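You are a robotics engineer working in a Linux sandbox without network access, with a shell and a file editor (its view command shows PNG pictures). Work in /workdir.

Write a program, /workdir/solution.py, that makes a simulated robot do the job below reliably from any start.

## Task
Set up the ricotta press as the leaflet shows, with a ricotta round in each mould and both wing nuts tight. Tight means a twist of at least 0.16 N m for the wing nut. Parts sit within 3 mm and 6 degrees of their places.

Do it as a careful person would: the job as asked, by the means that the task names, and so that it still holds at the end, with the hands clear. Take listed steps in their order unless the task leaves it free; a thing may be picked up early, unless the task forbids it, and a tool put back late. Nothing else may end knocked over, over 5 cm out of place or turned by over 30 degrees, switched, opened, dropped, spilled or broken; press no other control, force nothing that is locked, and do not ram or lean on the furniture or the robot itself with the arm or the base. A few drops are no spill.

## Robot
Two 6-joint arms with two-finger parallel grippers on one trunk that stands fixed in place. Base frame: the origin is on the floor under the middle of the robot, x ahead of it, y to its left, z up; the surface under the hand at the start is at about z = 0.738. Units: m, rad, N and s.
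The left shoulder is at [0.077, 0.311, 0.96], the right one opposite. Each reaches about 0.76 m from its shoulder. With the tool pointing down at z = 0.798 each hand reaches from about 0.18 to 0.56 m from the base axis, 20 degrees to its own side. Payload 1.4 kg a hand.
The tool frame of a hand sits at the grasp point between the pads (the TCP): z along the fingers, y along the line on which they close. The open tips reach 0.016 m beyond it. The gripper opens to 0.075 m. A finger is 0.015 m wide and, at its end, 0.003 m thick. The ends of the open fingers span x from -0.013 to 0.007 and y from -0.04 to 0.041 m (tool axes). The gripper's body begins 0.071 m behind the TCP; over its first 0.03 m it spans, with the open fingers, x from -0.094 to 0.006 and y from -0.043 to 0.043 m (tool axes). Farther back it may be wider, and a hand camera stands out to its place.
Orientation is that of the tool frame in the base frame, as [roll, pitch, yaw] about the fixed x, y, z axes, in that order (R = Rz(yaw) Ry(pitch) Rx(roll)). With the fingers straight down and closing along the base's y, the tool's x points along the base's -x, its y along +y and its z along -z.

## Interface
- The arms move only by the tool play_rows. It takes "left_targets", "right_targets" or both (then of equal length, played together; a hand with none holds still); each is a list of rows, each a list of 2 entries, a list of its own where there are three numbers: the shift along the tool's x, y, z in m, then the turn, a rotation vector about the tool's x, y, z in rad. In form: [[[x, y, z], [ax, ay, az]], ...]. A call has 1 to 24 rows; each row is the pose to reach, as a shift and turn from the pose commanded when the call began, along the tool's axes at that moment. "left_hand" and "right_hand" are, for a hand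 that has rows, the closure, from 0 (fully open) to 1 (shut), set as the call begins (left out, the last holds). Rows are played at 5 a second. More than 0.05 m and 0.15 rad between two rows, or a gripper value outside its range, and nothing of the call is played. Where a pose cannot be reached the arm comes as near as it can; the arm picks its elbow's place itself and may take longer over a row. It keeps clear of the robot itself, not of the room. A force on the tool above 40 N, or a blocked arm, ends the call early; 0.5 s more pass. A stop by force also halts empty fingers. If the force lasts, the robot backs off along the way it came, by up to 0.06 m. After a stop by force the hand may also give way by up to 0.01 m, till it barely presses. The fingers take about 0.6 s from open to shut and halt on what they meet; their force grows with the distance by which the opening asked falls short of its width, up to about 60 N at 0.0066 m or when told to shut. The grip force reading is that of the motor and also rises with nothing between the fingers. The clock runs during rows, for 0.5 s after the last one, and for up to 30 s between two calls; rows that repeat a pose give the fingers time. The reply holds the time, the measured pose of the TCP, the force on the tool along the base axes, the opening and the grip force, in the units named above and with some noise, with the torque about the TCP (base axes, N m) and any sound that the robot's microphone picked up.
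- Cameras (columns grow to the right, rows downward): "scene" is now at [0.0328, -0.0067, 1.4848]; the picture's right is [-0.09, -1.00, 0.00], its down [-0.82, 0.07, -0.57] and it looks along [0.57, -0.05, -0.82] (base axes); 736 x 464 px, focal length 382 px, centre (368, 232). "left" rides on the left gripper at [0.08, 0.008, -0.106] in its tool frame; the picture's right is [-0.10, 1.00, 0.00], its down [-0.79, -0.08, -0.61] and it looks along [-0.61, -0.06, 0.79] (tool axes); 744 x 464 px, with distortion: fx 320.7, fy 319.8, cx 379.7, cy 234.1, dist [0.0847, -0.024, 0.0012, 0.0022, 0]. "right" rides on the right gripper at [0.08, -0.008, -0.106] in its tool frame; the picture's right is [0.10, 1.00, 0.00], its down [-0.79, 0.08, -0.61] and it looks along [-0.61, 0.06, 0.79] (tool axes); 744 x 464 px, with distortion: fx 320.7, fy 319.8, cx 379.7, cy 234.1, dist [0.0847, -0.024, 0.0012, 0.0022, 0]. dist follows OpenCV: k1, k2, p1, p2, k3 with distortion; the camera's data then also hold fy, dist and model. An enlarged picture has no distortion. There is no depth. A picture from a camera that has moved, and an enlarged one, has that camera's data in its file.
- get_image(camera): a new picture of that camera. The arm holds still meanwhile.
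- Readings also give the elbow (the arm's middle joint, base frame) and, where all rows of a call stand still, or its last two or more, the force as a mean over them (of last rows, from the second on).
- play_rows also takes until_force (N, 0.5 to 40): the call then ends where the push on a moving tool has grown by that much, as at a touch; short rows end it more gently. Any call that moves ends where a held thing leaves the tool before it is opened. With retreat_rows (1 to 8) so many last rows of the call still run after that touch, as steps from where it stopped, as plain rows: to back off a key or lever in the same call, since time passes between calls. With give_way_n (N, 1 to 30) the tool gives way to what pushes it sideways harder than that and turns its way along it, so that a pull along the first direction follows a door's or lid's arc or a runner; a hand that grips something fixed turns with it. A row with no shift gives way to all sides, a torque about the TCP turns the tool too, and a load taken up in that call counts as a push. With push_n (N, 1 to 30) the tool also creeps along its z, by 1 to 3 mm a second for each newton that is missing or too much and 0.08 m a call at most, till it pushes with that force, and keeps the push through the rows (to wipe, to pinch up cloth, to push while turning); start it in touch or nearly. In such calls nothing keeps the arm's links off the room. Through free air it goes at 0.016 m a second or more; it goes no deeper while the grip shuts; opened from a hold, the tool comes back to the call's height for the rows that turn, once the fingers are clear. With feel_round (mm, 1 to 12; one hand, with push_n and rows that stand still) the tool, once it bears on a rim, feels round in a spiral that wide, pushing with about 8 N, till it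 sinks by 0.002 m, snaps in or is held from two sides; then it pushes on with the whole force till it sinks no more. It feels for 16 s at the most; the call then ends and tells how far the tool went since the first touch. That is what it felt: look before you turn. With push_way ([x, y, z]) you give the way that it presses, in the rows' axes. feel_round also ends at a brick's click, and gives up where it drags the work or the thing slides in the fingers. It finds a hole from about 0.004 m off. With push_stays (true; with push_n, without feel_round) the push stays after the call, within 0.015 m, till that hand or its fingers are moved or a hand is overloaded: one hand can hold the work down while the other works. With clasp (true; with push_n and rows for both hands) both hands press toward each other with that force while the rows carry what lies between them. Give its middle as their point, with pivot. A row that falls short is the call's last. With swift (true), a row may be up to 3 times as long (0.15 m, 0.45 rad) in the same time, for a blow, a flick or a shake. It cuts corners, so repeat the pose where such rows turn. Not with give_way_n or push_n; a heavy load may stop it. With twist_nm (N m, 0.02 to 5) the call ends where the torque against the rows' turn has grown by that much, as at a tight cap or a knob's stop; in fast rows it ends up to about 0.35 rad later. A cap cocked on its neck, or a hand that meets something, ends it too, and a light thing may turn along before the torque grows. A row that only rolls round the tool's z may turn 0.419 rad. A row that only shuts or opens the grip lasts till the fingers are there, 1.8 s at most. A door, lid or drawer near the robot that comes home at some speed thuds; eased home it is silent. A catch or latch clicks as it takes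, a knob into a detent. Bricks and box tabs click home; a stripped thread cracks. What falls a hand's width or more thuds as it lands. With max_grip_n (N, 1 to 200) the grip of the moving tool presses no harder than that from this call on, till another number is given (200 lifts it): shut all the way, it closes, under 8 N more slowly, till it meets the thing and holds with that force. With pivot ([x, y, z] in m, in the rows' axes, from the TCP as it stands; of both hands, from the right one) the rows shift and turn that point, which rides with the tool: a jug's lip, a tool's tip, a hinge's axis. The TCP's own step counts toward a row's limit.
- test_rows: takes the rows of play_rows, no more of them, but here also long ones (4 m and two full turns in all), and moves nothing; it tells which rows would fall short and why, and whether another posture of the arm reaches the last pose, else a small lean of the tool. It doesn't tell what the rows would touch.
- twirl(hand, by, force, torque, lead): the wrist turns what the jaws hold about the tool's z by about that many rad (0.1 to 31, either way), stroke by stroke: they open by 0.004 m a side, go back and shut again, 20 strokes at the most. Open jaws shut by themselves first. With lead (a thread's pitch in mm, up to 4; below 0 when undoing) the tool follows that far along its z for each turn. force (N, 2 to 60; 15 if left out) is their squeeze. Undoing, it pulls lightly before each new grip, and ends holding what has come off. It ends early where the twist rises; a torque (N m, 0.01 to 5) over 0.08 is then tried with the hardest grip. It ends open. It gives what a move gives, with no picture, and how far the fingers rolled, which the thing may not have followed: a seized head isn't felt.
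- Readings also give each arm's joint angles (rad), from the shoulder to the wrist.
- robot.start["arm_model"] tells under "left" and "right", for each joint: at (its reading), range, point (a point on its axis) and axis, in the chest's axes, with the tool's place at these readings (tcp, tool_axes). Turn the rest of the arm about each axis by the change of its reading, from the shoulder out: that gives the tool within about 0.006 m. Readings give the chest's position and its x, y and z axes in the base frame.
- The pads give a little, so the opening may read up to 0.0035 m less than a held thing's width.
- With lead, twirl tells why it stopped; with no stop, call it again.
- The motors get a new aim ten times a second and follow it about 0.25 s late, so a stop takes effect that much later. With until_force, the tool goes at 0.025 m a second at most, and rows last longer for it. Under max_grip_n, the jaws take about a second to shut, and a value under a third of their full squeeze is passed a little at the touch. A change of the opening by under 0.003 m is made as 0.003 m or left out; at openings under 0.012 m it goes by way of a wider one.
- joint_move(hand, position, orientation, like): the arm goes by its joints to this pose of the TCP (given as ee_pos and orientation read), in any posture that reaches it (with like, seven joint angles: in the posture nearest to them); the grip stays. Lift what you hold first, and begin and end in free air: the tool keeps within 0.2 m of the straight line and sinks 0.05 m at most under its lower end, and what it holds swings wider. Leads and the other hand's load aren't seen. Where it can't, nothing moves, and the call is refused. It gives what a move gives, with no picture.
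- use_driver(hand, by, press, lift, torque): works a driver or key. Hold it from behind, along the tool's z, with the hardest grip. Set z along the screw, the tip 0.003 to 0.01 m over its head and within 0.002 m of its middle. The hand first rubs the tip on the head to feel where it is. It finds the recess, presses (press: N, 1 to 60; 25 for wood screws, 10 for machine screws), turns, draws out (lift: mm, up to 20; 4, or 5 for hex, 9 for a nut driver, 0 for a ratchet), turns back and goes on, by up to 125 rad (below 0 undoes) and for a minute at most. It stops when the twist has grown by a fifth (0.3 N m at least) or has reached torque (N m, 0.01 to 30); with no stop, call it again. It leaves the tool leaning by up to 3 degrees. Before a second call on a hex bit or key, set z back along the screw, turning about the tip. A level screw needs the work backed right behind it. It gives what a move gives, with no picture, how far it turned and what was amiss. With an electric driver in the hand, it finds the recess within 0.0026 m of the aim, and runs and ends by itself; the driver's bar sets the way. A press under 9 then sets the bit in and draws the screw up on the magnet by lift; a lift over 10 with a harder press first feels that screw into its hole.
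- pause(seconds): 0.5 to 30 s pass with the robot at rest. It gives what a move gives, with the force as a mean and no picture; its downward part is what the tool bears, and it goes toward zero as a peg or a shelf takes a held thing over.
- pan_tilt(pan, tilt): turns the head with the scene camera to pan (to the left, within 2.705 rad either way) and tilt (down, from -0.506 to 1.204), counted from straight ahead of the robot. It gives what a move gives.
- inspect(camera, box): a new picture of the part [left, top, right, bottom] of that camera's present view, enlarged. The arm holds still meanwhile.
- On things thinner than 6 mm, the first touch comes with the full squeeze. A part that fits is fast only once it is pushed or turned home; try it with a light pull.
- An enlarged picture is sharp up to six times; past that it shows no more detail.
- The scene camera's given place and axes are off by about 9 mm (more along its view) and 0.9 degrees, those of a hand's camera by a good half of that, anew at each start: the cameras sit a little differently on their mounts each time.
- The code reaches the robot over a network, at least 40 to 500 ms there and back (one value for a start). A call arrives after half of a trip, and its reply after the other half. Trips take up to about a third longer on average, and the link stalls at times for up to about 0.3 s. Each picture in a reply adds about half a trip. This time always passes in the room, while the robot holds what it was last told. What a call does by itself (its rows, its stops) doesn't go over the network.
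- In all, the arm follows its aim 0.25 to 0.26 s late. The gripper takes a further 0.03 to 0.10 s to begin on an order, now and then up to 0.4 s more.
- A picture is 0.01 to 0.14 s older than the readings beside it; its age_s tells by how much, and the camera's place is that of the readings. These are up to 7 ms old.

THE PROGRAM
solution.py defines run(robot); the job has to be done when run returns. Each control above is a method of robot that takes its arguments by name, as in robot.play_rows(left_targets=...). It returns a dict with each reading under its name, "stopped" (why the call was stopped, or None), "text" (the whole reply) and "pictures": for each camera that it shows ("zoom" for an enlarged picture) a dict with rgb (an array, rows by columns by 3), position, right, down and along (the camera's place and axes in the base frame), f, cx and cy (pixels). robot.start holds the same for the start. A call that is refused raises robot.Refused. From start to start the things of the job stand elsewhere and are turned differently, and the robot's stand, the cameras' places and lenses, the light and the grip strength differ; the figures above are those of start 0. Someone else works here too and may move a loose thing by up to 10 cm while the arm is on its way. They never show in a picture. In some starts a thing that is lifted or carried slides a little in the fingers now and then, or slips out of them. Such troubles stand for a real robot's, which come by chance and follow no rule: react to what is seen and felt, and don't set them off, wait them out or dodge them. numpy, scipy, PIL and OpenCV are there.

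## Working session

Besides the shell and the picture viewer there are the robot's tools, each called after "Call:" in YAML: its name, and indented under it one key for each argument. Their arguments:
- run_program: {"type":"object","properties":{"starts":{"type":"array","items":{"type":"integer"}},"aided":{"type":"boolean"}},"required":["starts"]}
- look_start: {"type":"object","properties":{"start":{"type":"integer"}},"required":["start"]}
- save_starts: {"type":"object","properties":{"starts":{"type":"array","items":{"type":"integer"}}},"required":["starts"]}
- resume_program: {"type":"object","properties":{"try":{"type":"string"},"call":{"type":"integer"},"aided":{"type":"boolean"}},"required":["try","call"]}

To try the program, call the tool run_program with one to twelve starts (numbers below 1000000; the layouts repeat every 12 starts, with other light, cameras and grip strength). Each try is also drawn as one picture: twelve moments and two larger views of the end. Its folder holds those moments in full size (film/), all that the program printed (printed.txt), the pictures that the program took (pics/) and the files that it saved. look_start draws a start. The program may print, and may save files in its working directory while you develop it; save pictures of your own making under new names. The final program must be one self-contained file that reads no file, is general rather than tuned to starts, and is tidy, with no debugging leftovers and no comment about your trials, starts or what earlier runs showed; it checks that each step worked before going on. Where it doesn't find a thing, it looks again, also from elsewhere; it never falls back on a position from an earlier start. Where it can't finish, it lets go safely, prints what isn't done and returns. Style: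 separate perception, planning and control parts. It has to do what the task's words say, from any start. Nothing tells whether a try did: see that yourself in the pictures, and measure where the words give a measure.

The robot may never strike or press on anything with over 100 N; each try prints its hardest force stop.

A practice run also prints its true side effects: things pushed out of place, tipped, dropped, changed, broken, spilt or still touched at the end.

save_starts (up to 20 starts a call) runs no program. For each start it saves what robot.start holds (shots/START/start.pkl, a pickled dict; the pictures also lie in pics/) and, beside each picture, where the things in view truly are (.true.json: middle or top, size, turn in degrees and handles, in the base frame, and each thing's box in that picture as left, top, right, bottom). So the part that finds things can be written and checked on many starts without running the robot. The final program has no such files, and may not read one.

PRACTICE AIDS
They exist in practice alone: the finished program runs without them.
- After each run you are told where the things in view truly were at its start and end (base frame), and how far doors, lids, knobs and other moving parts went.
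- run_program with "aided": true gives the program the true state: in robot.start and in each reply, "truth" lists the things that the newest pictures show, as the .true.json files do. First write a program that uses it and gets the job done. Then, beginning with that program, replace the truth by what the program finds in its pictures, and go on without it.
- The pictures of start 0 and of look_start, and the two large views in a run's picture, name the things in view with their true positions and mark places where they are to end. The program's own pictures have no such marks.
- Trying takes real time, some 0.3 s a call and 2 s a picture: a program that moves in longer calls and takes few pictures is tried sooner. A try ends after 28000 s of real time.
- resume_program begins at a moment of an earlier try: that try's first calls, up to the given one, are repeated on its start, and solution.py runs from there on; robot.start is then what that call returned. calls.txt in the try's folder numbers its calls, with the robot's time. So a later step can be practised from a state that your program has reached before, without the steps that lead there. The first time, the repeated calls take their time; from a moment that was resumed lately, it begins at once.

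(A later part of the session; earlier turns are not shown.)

```bash
cd /workdir && ls && wc -l dev/*.py
```

```text
dev
pics
runs
shots
solution.py
start0
    18 dev/build.py
    89 dev/cad.py
    13 dev/core.py
    98 dev/dbg.py
     9 dev/ed.py
    44 dev/falltest.py
    22 dev/kin0.py
    52 dev/kin1.py
    36 dev/lib0.py
   258 dev/p1_geometry.py
    77 dev/p2_arm.py
   242 dev/p3_fit.py
    85 dev/p4_shapes.py
   313 dev/p5_bench.py
   268 dev/p6_hand.py
   381 dev/p7_plan.py
   371 dev/p8_skills.py
   195 dev/p9_job.py
    14 dev/plot.py
    48 dev/replay.py
    14 dev/sheet.py
     6 dev/stub.py
    14 dev/truthbench.py
  2667 total
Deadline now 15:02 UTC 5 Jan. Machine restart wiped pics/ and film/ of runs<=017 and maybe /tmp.
017 (108-119, aided logs only): ok 108,109,110,113,114,118; fails: bar seat (111,116,117), dropped round not found (112), spacer (115), no free way (117,119). twists overshoot to 0.55-0.69
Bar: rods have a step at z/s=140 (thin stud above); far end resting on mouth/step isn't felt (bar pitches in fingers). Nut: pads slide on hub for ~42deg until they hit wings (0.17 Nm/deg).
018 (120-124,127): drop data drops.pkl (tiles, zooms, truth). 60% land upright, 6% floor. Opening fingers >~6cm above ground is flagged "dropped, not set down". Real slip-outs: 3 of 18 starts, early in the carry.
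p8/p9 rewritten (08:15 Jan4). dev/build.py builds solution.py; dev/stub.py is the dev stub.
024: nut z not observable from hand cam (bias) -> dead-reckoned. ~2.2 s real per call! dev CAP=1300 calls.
```

```bash
cd /workdir && cat dev/p1_geometry.py dev/p2_arm.py
```

```text
import cv2
import numpy as np
from scipy.sparse.csgraph import dijkstra
from scipy.spatial import ConvexHull
from scipy.spatial.transform import Rotation

# ----------------------------------------------------------------------------
# Geometry.  Poses are 4 x 4 matrices; lengths are in metres, angles in radians.
# ----------------------------------------------------------------------------
MM = 0.001
DEG = np.pi / 180
UP = np.array([0.0, 0.0, 1.0])


def rigid(rotation=None, shift=(0, 0, 0)):
    pose = np.eye(4)
    if rotation is not None:
        pose[:3, :3] = rotation
    pose[:3, 3] = shift
    return pose


def shifted(x=0.0, y=0.0, z=0.0):
    return rigid(None, (x, y, z))


def turned(axis, angle):
    """A turn about the x (0), y (1) or z (2) axis."""
    i, j = (axis + 1) % 3, (axis + 2) % 3
    pose = np.eye(4)
    pose[i, i] = pose[j, j] = np.cos(angle)
    pose[j, i] = np.sin(angle)
    pose[i, j] = -pose[j, i]
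    return pose


def upright(place, yaw=0.0):
    return shifted(*place) @ turned(2, yaw)


def inverse(pose):
    return rigid(pose[:3, :3].T, -pose[:3, :3].T @ pose[:3, 3])


def apply(pose, points):
    return np.asarray(points, float) @ pose[:3, :3].T + pose[:3, 3]


def from_twist(twist):
    """The pose for six numbers: a shift, then a rotation vector."""
    return rigid(Rotation.from_rotvec(twist[3:]).as_matrix(), twist[:3])


def to_twist(pose):
    return np.concatenate([pose[:3, 3], Rotation.from_matrix(pose[:3, :3]).as_rotvec()])


def yaw_of(pose):
    return np.arctan2(pose[1, 0], pose[0, 0])


def lean_of(pose):
    return np.arccos(np.clip(pose[2, 2], -1, 1))


def wrapped(angle, period=2 * np.pi):
    return (angle + period / 2) % period - period / 2


def norm(vector):
    return float(np.linalg.norm(vector))


def between(start, goal, share):
    """The pose that lies this share of the way from start to goal."""
    return displaced(start, share * difference(goal, start))


def apart(start, goal):
    """The distance and the angle between two poses."""
    twist = to_twist(inverse(start) @ goal)
    return norm(twist[:3]), norm(twist[3:])


def difference(goal, start):
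    """The shift and the turn, along the bench's axes, that lead from start to goal."""
    turn = Rotation.from_matrix(goal[:3, :3] @ start[:3, :3].T).as_rotvec()
    return np.concatenate([goal[:3, 3] - start[:3, 3], turn])


def displaced(pose, by):
    return rigid(Rotation.from_rotvec(by[3:]).as_matrix() @ pose[:3, :3], pose[:3, 3] + by[:3])


def shaken(pose, size=1.0):
    """A dying shake about a pose."""
    way = size * np.array([MM, MM, MM, 0.002, 0.002, 0.002])
    return [displaced(pose, swing * way) for swing in (6, -5, 4, -3, 2, -1.2, 0)]


def spiralled(pose, radius):
    """A dying spiral about a pose, with a tremble up and down."""
    steps = np.arange(22)
    radii = radius * np.minimum(np.minimum((steps + 2) / 5, (22 - steps) / 17), 1)
    return [rigid(None, r * level(0.86 * k) + (-1) ** k * 0.004 * UP) @ pose for k, r in zip(steps, radii)] + [pose]


def wagged(pose, centre, drop):
    """One slow wag to both sides about the vertical through centre, while sinking by drop."""
    return [shifted(z=-drop * share) @ swung(pose, centre, 1.6 * DEG * np.sin(2 * np.pi * share))
            for share in np.arange(1, 13) / 12]


def poses_along(waypoints, step, turn_step, eased=False):
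    poses = []
    for start, goal in zip(waypoints, waypoints[1:]):
        distance, angle = apart(start, goal)
        count = int(max(distance / step, angle / turn_step) * (1.5 if eased else 1)) + 1
        shares = np.arange(1, count + 1) / count
        poses += [between(start, goal, share) for share in (shares ** 2 * (3 - 2 * shares) if eased else shares)]
    return poses


def swung(pose, centre, angle):
    """The pose turned about the vertical through centre."""
    return rigid(None, centre) @ turned(2, angle) @ rigid(None, -np.asarray(centre)) @ pose


def raised(pose, height):
    return shifted(z=height) @ pose


def grid(xs, ys, zs):
    return np.stack(np.meshgrid(xs, ys, zs), axis=-1).reshape(-1, 3)


def level(angle):
    return np.array([np.cos(angle), np.sin(angle), 0.0])


class Tube:
    """A solid cylinder along z, with an optional bore."""

    def __init__(self, radius, low, high, bore=0.0, x=0.0):
        self.radius, self.low, self.high, self.bore, self.x = radius, low, high, bore, x

    def depth_along(self, points, rays):
        """The share of each ray (point + t * ray, t in 0..1) that runs inside."""
        px, py, dx, dy = points[:, 0] - self.x, points[:, 1], rays[:, 0], rays[:, 1]
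        dz = np.where(np.abs(rays[:, 2]) < 1e-9, 1e-9, rays[:, 2])
        ta, tb = (self.low - points[:, 2]) / dz, (self.high - points[:, 2]) / dz
        first, last = np.maximum(np.minimum(ta, tb), 0), np.minimum(np.maximum(ta, tb), 1)
        a, b = dx * dx + dy * dy + 1e-14, px * dx + py * dy

        def within(radius):
            root = np.sqrt(np.maximum(b * b - a * (px * px + py * py - radius ** 2), 0))
            return np.maximum(np.minimum((root - b) / a, last) - np.maximum((-root - b) / a, first), 0)

        return within(self.radius) - (within(self.bore) if self.bore else 0)

    def distance(self, points):
        out = np.hypot(points[:, 0] - self.x, points[:, 1]) - self.radius
        over = np.maximum(self.low - points[:, 2], points[:, 2] - self.high)
        return np.minimum(np.maximum(out, over), 0) + np.hypot(np.maximum(out, 0), np.maximum(over, 0))


class Convex:
    """A solid bounded by planes: normal . p <= offset."""

    def __init__(self, normals, offsets):
        lengths = np.linalg.norm(normals, axis=1)
        self.normals = np.asarray(normals, float) / lengths[:, None]
        self.offsets = np.asarray(offsets, float) / lengths

    def depth_along(self, points, rays):
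        slack, rate = self.offsets - points @ self.normals.T, rays @ self.normals.T
        t = slack / np.where(np.abs(rate) < 1e-12, 1e-12, rate)
        first = np.where(rate <= -1e-12, t, 0).max(axis=1, initial=0)
        last = np.where(rate > -1e-12, t, 1).min(axis=1, initial=1)
        return np.maximum(last - first, 0)

    def distance(self, points):
        beyond = points @ self.normals.T - self.offsets
        return np.minimum(beyond.max(axis=1), 0) + np.linalg.norm(np.maximum(beyond, 0), axis=1)


def block(low, high):
    return Convex(np.vstack([np.eye(3), -np.eye(3)]), np.concatenate([high, -np.asarray(low, float)]))


class Shape:
    """The edges by which a thing is seen, and the solids by which it hides or blocks.

    circles: (x, z, radius), level; walls: (x, radius, low, high), upright
    cylinders whose silhouettes show; lines: polylines of corner points.
    """

    def __init__(self, circles=(), walls=(), lines=(), solids=()):
        self.circles, self.walls, self.solids = circles, walls, solids
        self.segments = [(np.array(a, float), np.array(b, float))
                         for line in lines for a, b in zip(line, line[1:])]
        self.points = self.outline(UP, 6 * MM)[0]

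    def outline(self, eye, step):
        """Points and unit tangents along the edges, as seen from eye."""
        points, tangents, segments = [], [], list(self.segments)
        for x, z, radius in self.circles:
            angles = np.linspace(0, 2 * np.pi, max(12, int(2 * np.pi * radius / step)), endpoint=False)
            cos, sin, zero = np.cos(angles), np.sin(angles), 0 * angles
            points.append(np.column_stack([x + radius * cos, radius * sin, zero + z]))
            tangents.append(np.column_stack([-sin, cos, zero]))
        for x, radius, low, high in self.walls:
            away = np.hypot(eye[0] - x, eye[1])
            if away > 1.5 * radius:
                for sign in (-1, 1):
                    angle = np.arctan2(eye[1], eye[0] - x) + sign * np.arccos(radius / away)
                    foot = np.array([x + radius * np.cos(angle), radius * np.sin(angle), 0])
                    segments.append((foot + low * UP, foot + high * UP))
        for a, b in segments:
            count = max(1, int(norm(b - a) / step))
            points.append(a + np.outer((np.arange(count) + 0.5) / count, b - a))
            tangents.append(np.tile((b - a) / norm(b - a), (count, 1)))
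        if not points:
            return np.zeros((0, 3)), np.zeros((0, 3))
        return np.vstack(points), np.vstack(tangents)


class Body:
    """A shape at a pose."""

    def __init__(self, shape, pose, kind=None):
        self.shape, self.pose, self.kind = shape, pose, kind

    @property
    def place(self):
        return self.pose[:3, 3]

    @property
    def points(self):
        return apply(self.pose, self.shape.points)

    def at(self, pose):
        return Body(self.shape, pose, self.kind)

    def hides(self, points, eye):
        back = inverse(self.pose)
        local = apply(back, points)
        rays = apply(back, eye) - local
        lengths = np.linalg.norm(rays, axis=1)
        hidden = np.zeros(len(points), bool)
        for solid in self.shape.solids:
            hidden |= solid.depth_along(local, rays) * lengths > 0.5 * MM
        return hidden

    def distance(self, points):
        local = apply(inverse(self.pose), points)
        return np.min([solid.distance(local) for solid in self.shape.solids], axis=0)

# ----------------------------------------------------------------------------
# The robot: kinematics and the room that a hand takes up
# ----------------------------------------------------------------------------
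SIDES = {"left": 1, "right": -1}
UPPER_ARM, FOREARM, FOREARM_BEND = 0.264, np.hypot(0.245, 0.06), np.arctan2(0.06, 0.245)
SHOULDER_OUT, WRIST_DROP, WRIST_IN_TOOL = 0.02, 0.074, np.array([-0.044, 0.0, -0.1663])
JOINT_LOW = np.array([-2.583, -1.536, 0.035, -1.536, 0.035, -2.059])
JOINT_HIGH = np.array([3.019, 2.059, 3.054, 1.536, 3.107, 2.059])
FINGERS_DOWN = turned(1, np.pi)
FULL_OPENING = 0.075
TIP_REACH = 0.016
PAD = np.array([0.0, 0.0, 0.010])


def shoulder_of(side):
    return np.array([0.06, 0.3 * SIDES[side], 0.96])


def bearing(side, place):
    """The direction of a place as seen from an arm's shoulder."""
    away = np.asarray(place)[:2] - shoulder_of(side)[:2]
    return np.arctan2(away[1], away[0])


def tool_pose(place, heading, tilt):
    """Fingers down, then tilted to point along heading; the camera trails behind."""
    return upright(place, heading) @ turned(1, -tilt) @ FINGERS_DOWN


def heading_of(tool):
    return np.arctan2(-tool[0, 1], tool[1, 1])


def tilt_of(tool):
    return np.arctan2(-tool[2, 0], -tool[2, 2])


def reach_margin(side, tool):
    """How far a tool pose is from the arm's limits, in radians; below 0 it is out of reach."""
    wrist = apply(tool, WRIST_IN_TOOL) - shoulder_of(side)
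    swing = np.arctan2(wrist[1], wrist[0])
    hand = turned(2, -swing) @ tool @ FINGERS_DOWN
    pitch, roll = np.arctan2(hand[0, 2], hand[2, 2]), np.arctan2(hand[1, 0], hand[1, 1])
    sway = -np.arcsin(np.clip(hand[1, 2], -1, 1))
    out = np.hypot(wrist[0], wrist[1]) - SHOULDER_OUT + WRIST_DROP * np.sin(pitch)
    up = wrist[2] + WRIST_DROP * np.cos(pitch)
    span = np.hypot(out, up)
    slack = (UPPER_ARM + FOREARM - span - 0.004) * 10
    if slack < 0 or span < 0.2:
        return min(slack, -0.01)
    lift = np.pi / 2 - np.arctan2(up, out) - np.arccos(
        (UPPER_ARM ** 2 + span ** 2 - FOREARM ** 2) / (2 * UPPER_ARM * span))
    forearm = FOREARM_BEND - np.arctan2(up - UPPER_ARM * np.cos(lift), out - UPPER_ARM * np.sin(lift))
    sign = SIDES[side]
    joints = np.array([-sign * swing, lift, np.pi / 2 + forearm - lift, np.pi / 2 + pitch - forearm,
                       np.pi / 2 + sign * sway, sign * roll])
    return float(min(slack, (joints - JOINT_LOW).min(), (JOINT_HIGH - joints).min()))


def finger_section(z):
    """A finger at height z of the tool frame: its back edge (x) and its thickness."""
    return (np.interp(z, [-0.058, -0.045, -0.02, 0.002, 0.016], [-0.094, -0.062, -0.037, -0.017, -0.005]),
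            np.interp(z, [-0.052, -0.0114, 0.016], [0.024, 0.0077, 0.003]))


def hand_points(opening):
    """Points on the outside of a gripper with its camera, in the tool frame."""
    points = [grid(np.linspace(-0.094, 0.006, 9), np.linspace(-0.043, 0.043, 8), [-0.071, -0.1]),
              grid(np.linspace(-0.08, -0.008, 4), np.linspace(-0.036, 0.036, 4), [-0.13, -0.16, -0.2]),
              grid(np.linspace(0.0, 0.07, 7), [-0.012, 0.012], [-0.116]),
              grid([0.068, 0.086, 0.104], [-0.024, -0.008, 0.008, 0.024], [-0.098, -0.13])]
    for z in np.linspace(-0.07, TIP_REACH, 10):
        back, thick = finger_section(z)
        across = opening / 2 + np.array([0, thick])
        points.append(grid(np.linspace(back, 0.006, int((0.006 - back) / 0.011) + 2), [*across, *-across], [z]))
    return np.vstack(points)
```

```bash
cd /workdir && cat dev/p3_fit.py dev/p4_shapes.py
```

```text
# ----------------------------------------------------------------------------
# Perception: fitting shapes to the edges in pictures
# ----------------------------------------------------------------------------
class View:
    """An undistorted picture with its camera.  The pose's axes are right, down, along."""

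    def __init__(self, picture):
        self.rgb = np.asarray(picture["rgb"])[:, :, :3]
        self.focal = float(picture["f"])
        self.centre = np.array([picture["cx"], picture["cy"]], float)
        self.size = np.array(self.rgb.shape[1::-1])
        axes = np.column_stack([picture["right"], picture["down"], picture["along"]])
        self.pose = rigid(Rotation.from_matrix(axes).as_matrix(), picture["position"])
        self.screens = []
        self._slopes = None

    @property
    def eye(self):
        return self.pose[:3, 3]

    @property
    def slopes(self):
        """Colour gradients along columns and rows, with the exposure evened out."""
        if self._slopes is None:
            image = self.rgb.astype(np.float32)
            image = cv2.GaussianBlur(22 * np.sqrt(image * (100 / (image.mean() + 1)) + 12), (0, 0), 0.9)
            self._slopes = [cv2.Sobel(image, -1, *order, ksize=3) / 8 for order in ((1, 0), (0, 1))]
        return self._slopes

    def project(self, points):
        local = apply(inverse(self.pose), points)
        return self.centre + self.focal * local[..., :2] / np.maximum(local[..., 2:], 1e-3)

    def shows(self, pixels, border=2):
        return np.all((pixels > border) & (pixels < self.size - 1 - border), axis=-1)

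    def on_level(self, pixels, height):
        """Where the rays through these pixels meet a level plane."""
        flat = (np.atleast_2d(pixels) - self.centre) / self.focal
        rays = np.column_stack([flat, np.ones(len(flat))]) @ self.pose[:3, :3].T
        return self.eye + rays * ((height - self.eye[2]) / rays[:, 2:])

    def from_above(self, middle, half, cell=MM):
        """A square around middle as seen from straight above, true to scale on that level."""
        count = int(2 * half / cell)
        centre = (count - 1) / 2
        corners = np.array([[0, 0], [count, 0], [count, count], [0, count]], np.float32)
        points = np.asarray(middle) + np.column_stack([(centre - corners[:, ::-1]) * cell, np.zeros(4)])
        warp = cv2.getPerspectiveTransform(self.project(points).astype(np.float32), corners)
        return View({"rgb": cv2.warpPerspective(self.rgb, warp, (count, count), borderMode=cv2.BORDER_REPLICATE),
                     "f": 1 / cell, "cx": centre, "cy": centre, "position": middle + UP,
                     "right": [0, -1, 0], "down": [-1, 0, 0], "along": [0, 0, -1]})

    def outline(self, bodies, others=(), spacing=7, border=2):
        """The visible edge points of the bodies, their pixels and their normals in the picture."""
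        points, tangents = [], []
        for body in bodies:
            eye = apply(inverse(body.pose), self.eye)
            p, t = body.shape.outline(eye, spacing * norm(eye) / self.focal)
            points.append(apply(body.pose, p))
            tangents.append(t @ body.pose[:3, :3].T)
        points, tangents = np.vstack(points), np.vstack(tangents)
        keep = self.shows(self.project(points), border)
        for body in [*bodies, *others, *self.screens]:
            keep[keep] = ~body.hides(points[keep], self.eye)
        points, tangents = points[keep], tangents[keep]
        pixels = self.project(points)
        along = self.project(points + 1e-4 * tangents) - pixels
        along /= np.linalg.norm(along, axis=1, keepdims=True) + 1e-12
        return points, pixels, np.column_stack([-along[:, 1], along[:, 0]])

    def edges_across(self, pixels, normals, reach):
        """Offsets and strengths (0..1) of the edges met along each normal."""
        steps = np.arange(-reach - 1, reach + 2, dtype=np.float32)
        nx, ny = normals[:, :1].astype(np.float32), normals[:, 1:].astype(np.float32)
        x, y = pixels[:, :1].astype(np.float32) + steps * nx, pixels[:, 1:].astype(np.float32) + steps * ny
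        gx, gy = (sum(cv2.remap(slope, x - k * ny, y + k * nx, cv2.INTER_LINEAR) for k in (-2, 0, 2)) / 3
                  for slope in self.slopes)
        across = np.linalg.norm(gx * nx[..., None] + gy * ny[..., None], axis=2)
        along = np.linalg.norm(gy * nx[..., None] - gx * ny[..., None], axis=2)
        before, here, after = across[:, :-2], across[:, 1:-1], across[:, 2:]
        peak = (here > before) & (here >= after)
        offsets = steps[1:-1] + peak * 0.5 * (before - after) / np.minimum(before - 2 * here + after, -1e-6)
        contrast = np.maximum(here - 1.5 * along[:, 1:-1] - 0.7, 0)
        return offsets, peak * contrast / (contrast + 3.5)

    def support_for(self, body, others, least_seen=0.0):
        """How much better than by chance the body's outline lies on edges: on all its sides, and in sum."""
        _, pixels, normals = self.outline([body], others, 3)
        if len(pixels) < max(30, least_seen * len(self.outline([body], spacing=3, border=-1000)[0])):
            return 0.0, -np.inf
        once = np.unique(np.round(pixels / 3), axis=0, return_index=True)[1]
        pixels, normals = pixels[once], normals[once]
        shifts = np.array([[0, 0], [7, 7], [7, -7], [-7, 7], [-7, -7]])
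        offsets, strengths = self.edges_across((pixels + shifts[:, None]).reshape(-1, 2), np.tile(normals, (5, 1)), 3)
        support = (strengths * np.exp(-0.25 * offsets ** 2)).max(axis=1).reshape(5, -1)
        support = support[0] - 0.5 * support[1:].mean(axis=0)
        order = np.argsort(np.arctan2(*(pixels - pixels.mean(axis=0)).T))
        sides = np.sort([side.mean() for side in np.array_split(support[order], 8)])
        return float(np.average(sides, weights=np.arange(8, 0, -1))), float(np.sum(support - 0.25))

    def colour_of(self, body):
        """The logarithm of the colour within the body's outline."""
        mask = np.zeros(self.rgb.shape[:2], np.uint8)
        cv2.fillConvexPoly(mask, cv2.convexHull(self.outline([body], border=-1000)[1].astype(np.int32)), 1)
        return np.log(np.percentile(self.rgb[mask > 0], 75, axis=0) + 10) if mask.any() else np.zeros(3)

    def edge_maps(self, shrink, ignored=(), bins=12):
        """Coarse maps of the edge strength, one for each direction of the normal."""
        gx, gy = self.slopes
        xx, yy, xy = (cv2.GaussianBlur(m.sum(axis=2), (0, 0), 1.0) for m in (gx * gx, gy * gy, gx * gy))
        contrast = np.maximum(np.sqrt(np.hypot(xx - yy, 2 * xy)) - 1.0, 0)
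        strength, direction = contrast / (contrast + 4), 0.5 * np.arctan2(2 * xy, xx - yy)
        for pixel in self.outline(ignored, spacing=2)[1] if ignored else ():
            cv2.circle(strength, tuple(np.round(pixel).astype(int)), 3, 0, -1)
        maps = []
        for k in range(bins):
            match = strength * np.exp(-0.5 * (wrapped(direction - k * np.pi / bins, np.pi) / 0.2) ** 2)
            match = cv2.resize(match.astype(np.float32), None, fx=1 / shrink, fy=1 / shrink,
                               interpolation=cv2.INTER_AREA)
            maps.append(cv2.GaussianBlur(match, (0, 0), 0.7))
        return maps


class Fit:
    """A rigid motion that lays bodies onto their edges; score is their mean support, 0..1."""

    def __init__(self, motion, score=0.0, count=0, cost=0.0):
        self.motion, self.score, self.count, self.cost = motion, score, count, cost

    @property
    def merit(self):
        return self.score - 0.002 * self.cost


def pixel_rates(view, points, frame):
    """How each point's pixel moves with the six numbers of a twist in frame: (n, 2, 6)."""
    local = apply(inverse(view.pose), points)
    axes = (view.pose[:3, :3].T @ frame[:3, :3]).T
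    arms = (points - frame[:3, 3]) @ view.pose[:3, :3]
    moves = np.stack([np.broadcast_to(a, arms.shape) for a in axes] + [np.cross(a, arms) for a in axes], axis=2)
    depth = local[:, 2, None, None]
    return view.focal * (moves[:, :2] - moves[:, 2:] * local[:, :2, None] / depth) / depth


def refine(views, bodies, frame, spread, others=(), twist=np.zeros(6), blurs=(6, 3, 1.5, 1)):
    """Move the bodies as one until their outline lies on the pictures' edges.

    The motion is a twist in frame; spread is what is expected of its six numbers.
    """
    twist, spread = np.array(twist, float), np.asarray(spread, float)
    for blur in blurs:
        motion = frame @ from_twist(twist) @ inverse(frame)
        moved = [body.at(motion @ body.pose) for body in bodies]
        rates, offsets, strengths = [], [], []
        for view in views:
            points, pixels, normals = view.outline(moved, others)
            if len(points):
                rates.append(np.einsum("ni,nij->nj", normals, pixel_rates(view, points, motion @ frame)))
                found = view.edges_across(pixels, normals, int(2.5 * blur) + 2)
                offsets.append(found[0])
                strengths.append(found[1])
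        if sum(map(len, rates)) < 10:
            return Fit(motion)
        rates, offsets, strengths = np.vstack(rates) * spread, np.vstack(offsets), np.vstack(strengths)
        trust = min(1.0, 60 / len(rates)) / (0.25 + 0.1 * blur ** 2)
        step = np.zeros(6)
        for _ in range(6):
            support = strengths * np.exp(-0.5 * ((offsets - (rates @ step)[:, None]) / blur) ** 2)
            shares = support ** 2 / ((support ** 2).sum(axis=1, keepdims=True) + 0.03)
            step = np.linalg.solve(trust * rates.T @ (rates * shares.sum(axis=1)[:, None]) + np.eye(6),
                                   trust * rates.T @ (shares * offsets).sum(axis=1) - twist / spread)
        twist = to_twist(from_twist(twist) @ from_twist(step * spread))
    return Fit(frame @ from_twist(twist) @ inverse(frame), float(support.max(axis=1).mean()), len(rates),
               float(np.sum((twist / spread) ** 2)))


def correlate(maps, pixels, normals, shrink, reach):
    """The mean edge support of an outline for every shift of up to reach cells."""
    bins = np.round(np.arctan2(normals[:, 1], normals[:, 0]) * len(maps) / np.pi).astype(int) % len(maps)
    cells = np.round((pixels + 0.5) / shrink - 0.5).astype(int)
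    padded = {k: cv2.copyMakeBorder(maps[k], *[reach + 1] * 4, cv2.BORDER_CONSTANT) for k in set(bins)}
    total = np.zeros((2 * reach + 1,) * 2, np.float32)
    for (x, y), k in zip(cells + 1, bins):
        total += padded[k][y:y + 2 * reach + 1, x:x + 2 * reach + 1]
    return total / max(len(bins), 1)


def peaks_of(scores, count):
    rows, columns = np.nonzero(scores >= cv2.dilate(scores, np.ones((5, 5), np.uint8)))
    order = np.argsort(-scores[rows, columns])[:count]
    return [(float(scores[r, c]), np.array([c, r], float)) for r, c in zip(rows[order], columns[order])]


def search(views, bodies, frame, spread, others=(), turns=(0.0,), tries=5):
    """Like refine, for a rough guess: first slide the outline over the first picture."""
    view, spread, shrink = views[0], np.asarray(spread, float), 3
    maps, seeds = view.edge_maps(shrink), []
    for turn in turns:
        start = np.array([0, 0, 0, 0, 0, turn])
        motion = frame @ from_twist(start) @ inverse(frame)
        points, pixels, normals = view.outline([body.at(motion @ body.pose) for body in bodies], others)
        if len(points) < 10:
            continue
        rate = pixel_rates(view, points, frame).mean(axis=0) * spread
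        scatter = rate @ rate.T + np.eye(2)
        reach = int(min(3.5 * np.sqrt(scatter.diagonal().max()), 300) / shrink) + 1
        for score, cell in peaks_of(correlate(maps, pixels, normals, shrink, reach), tries):
            unlikely = rate.T @ np.linalg.solve(scatter, (cell - reach) * shrink)
            seeds.append((score * np.exp(-0.02 * unlikely @ unlikely), start + unlikely * spread))
    seeds.sort(key=lambda seed: -seed[0])
    fits = [refine(views, bodies, frame, spread, others, twist) for _, twist in seeds[:tries]]
    fits += [refine(views, bodies, frame, spread, others, blurs=wider + (6, 3, 1.5, 1)) for wider in ((), (15, 10))]
    most = max(fit.count for fit in fits)

    def merit(fit):
        return fit.merit * min(1.0, 1.3 * fit.count / max(most, 1))

    best = max(fits, key=merit)
    twist = to_twist(inverse(frame) @ best.motion @ frame)
    return max(best, refine(views, bodies, frame, spread, others, twist, (10, 6, 3, 1.5, 1)), key=merit)


def sweep(view, shapes, height, middle, half, yaws, count, shrink=2):
    """Likely places of an upright shape in a square, judged by its level edges at one height."""
    top = view.from_above(middle + height * UP, half)
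    maps, reach, found = top.edge_maps(shrink), int(half / MM / shrink), []
    for shape in shapes:
        points, tangents = shape.outline(UP, 4 * MM)
        flat = (np.abs(points[:, 2] - height) < 2 * MM) & (np.abs(tangents[:, 2]) < 0.5)
        for yaw in yaws:
            pose = upright(middle, yaw)
            normals = (tangents[flat] @ pose[:3, :3].T)[:, :2] * [-1, 1]
            scores = correlate(maps, top.project(apply(pose, points[flat])), normals, shrink, reach)
            for score, cell in peaks_of(scores, count):
                place = middle + np.append((reach - cell[::-1]) * shrink * MM, 0)
                found.append((score, Body(shape, upright(place, yaw))))
    best = []
    for _, body in sorted(found, key=lambda entry: -entry[0]):
        if len(best) < count and all(norm(body.place - other.place) > 8 * MM for other in best):
            best.append(body)
    return best

# ----------------------------------------------------------------------------
# Perception: the shapes of the parts.  Sizes are in millimetres at scale 1.
# ----------------------------------------------------------------------------
RING_X, RING_TOP, ROD_X, ROD_TOP = 40.0, 35.5, 100.0, 174.6
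HEIGHT = {"mould": 60.0, "round": 44.0, "follower": 50.0, "bar": 16.0, "spacer": 20.0, "nut": 12.0}
WIDTH = {"mould": 58.0, "round": 48.6, "follower": 22.0, "bar": 32.0, "spacer": 20.0, "nut": 18.0}
TRAY_FLOOR, TRAY_RIM = 4 * MM, 12 * MM


def rectangle(x, y, z):
    return [(x, y, z), (-x, y, z), (-x, -y, z), (x, -y, z), (x, y, z)]


def scaled_shape(scale, circles=(), walls=(), lines=(), tubes=(), blocks=()):
    k = scale * MM
    return Shape(k * np.array(circles), k * np.array(walls), [k * np.array(line) for line in lines],
                 [Tube(*(k * np.array(tube))) for tube in tubes] + [block(*(k * np.array(b))) for b in blocks])


def part_shapes(scale):
    ends = (-1, 1)
    rings = [(29, 29.4), (29, 33.6), (33.8, 30), (33.8, 33.1), (35.5, 30.8), (35.5, 32.2)]
    wing = [(8.5, 12.3), (18, 21.5), (22.5, 16.6), (9, 5)]
    return {
        "press": scaled_shape(
            scale, [(e * RING_X, z, r) for e in ends for z, r in rings],
            lines=[[(e * x, y, 34.85) for x, y in ((12, b), (a, b), (a, -b), (12, -b))]
                   for e in ends for a, b in ((83.4, 51.9), (81.5, 49.3))],
            tubes=[(32.5, 0, 34.9, 30.6, e * RING_X) for e in ends], blocks=[((-120, -68, 0), (120, 68, 26))]),
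        "rod": scaled_shape(
            scale, [(0, 0, 3.12)], [(0, 3.9, -24, -1.5)], tubes=[(3.8, -ROD_TOP, -1.2)]),
        "mould": scaled_shape(
            scale, [(0, 1.1, 29), (0, 59.15, 29), (0, 60, 28.1), (0, 60, 26.65), (0, 59.1, 25.8)],
            [(0, 29, 3, 57)], tubes=[(28.85, 0, 59, 25.95)]),
        "round": scaled_shape(
            scale, [(0, 2.85, 24.3), (0, 41.05, 24.3), (0, 44, 21.8)], [(0, 24.3, 4, 40)],
            tubes=[(24, 0, 40.9), (21.4, 0, 43.7)]),
        "follower": scaled_shape(
            scale, [(0, 1.0, 25.2), (0, 7.7, 25.2), (0, 9, 24.1), (0, 49, 11), (0, 50, 10.05)],
            [(0, 11, 12, 48), (0, 25.2, 1, 8)], tubes=[(25.05, 0, 7.6), (10.9, 0, 48.9)]),
        "bar": scaled_shape(
            scale, [(e * ROD_X, 16, 4.75) for e in ends],
            lines=[rectangle(116, 15.9, 0.2), rectangle(116, 15.9, 16)]
            + [[(x, y, 0), (x, y, 16)] for x in (-116, 116) for y in (-15.9, 15.9)],
            blocks=[((-115.9, -15.8, 0.3), (115.9, 15.8, 15.9))]),
        "spacer": scaled_shape(
            scale, [(0, 0.7, 10), (0, 18.95, 10), (0, 20, 9), (0, 20, 5.5), (0, 18.95, 4.5)], [(0, 10, 1, 19)],
            tubes=[(9.9, 0, 18.85, 4.6), (8.8, 0, 19.8, 5.7)]),
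        "nut": scaled_shape(
            scale, [(0, 0.65, 9), (0, 11.15, 9), (0, 12, 8.2), (0, 12, 5.15), (0, 11.15, 4.35)], [(0, 9, 1.5, 10.5)],
            lines=[[(e * x, y, z) for x, z in wing] for e in ends for y in (-1.7, 1.7)]
            + [[(e * x, -1.6, z), (e * x, 1.6, z)] for e in ends for x, z in wing[1:3]],
            tubes=[(8.9, 0.8, 11.05, 4.45), (8, 0, 11.8, 5.3)],
            blocks=[((e * 15 - 4.5, -1.55, 13), (e * 15 + 4.5, 1.55, 15.5)) for e in ends]),
    }


def tray_shape(x, y):
    """A tray of this half length and half width: its floor, then its rim."""
    rims = [block([-x, at, 0], [x, at + 0.008, TRAY_RIM]) for at in (-y, y - 0.008)]
    rims += [block([at, -y, 0], [at + 0.008, y, TRAY_RIM]) for at in (-x, x - 0.008)]
    return Shape(solids=[block([-x, -y, 0], [x, y, TRAY_FLOOR]), *rims])


def finger_shape(opening):
    """Both fingers as the hand's camera sees them, in the tool frame."""
    edges = [[(6.3, 3.36, 13), (6.39, 7.65, -11.4), (6.56, 15.27, -30)], [(7, 0.2, 14.72), (7, 1.8, 14.72)],
             [(4, 0, 15.7), (-4.66, 0, 15.7), (-17.25, 0, 1.92), (-36.98, 1.38, -20)]]
    return Shape(lines=[[(x * MM, sign * (opening / 2 + y * MM), z * MM) for x, y, z in edge]
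                        for sign in (-1, 1) for edge in edges])


def finger_screen(opening):
    """Solids a little larger than the fingers and the gripper's body: what they hide."""
    solids = [block([-0.094, -0.06, -0.1], [0.008, 0.06, -0.068])]
    for sign in (-1, 1):
        for heights in ((0.0168, 0.002, -0.0114), (-0.0114, -0.045, -0.068)):
            corners = []
            for z in heights:
                back, thick = finger_section(z)
                corners.append(grid([back - MM, 0.0078], sign * (opening / 2 + np.array([-0.5 * MM, thick + MM])), [z]))
            planes = ConvexHull(np.vstack(corners)).equations
            solids.append(Convex(planes[:, :3], -planes[:, 3]))
    return Shape(solids=solids)
```

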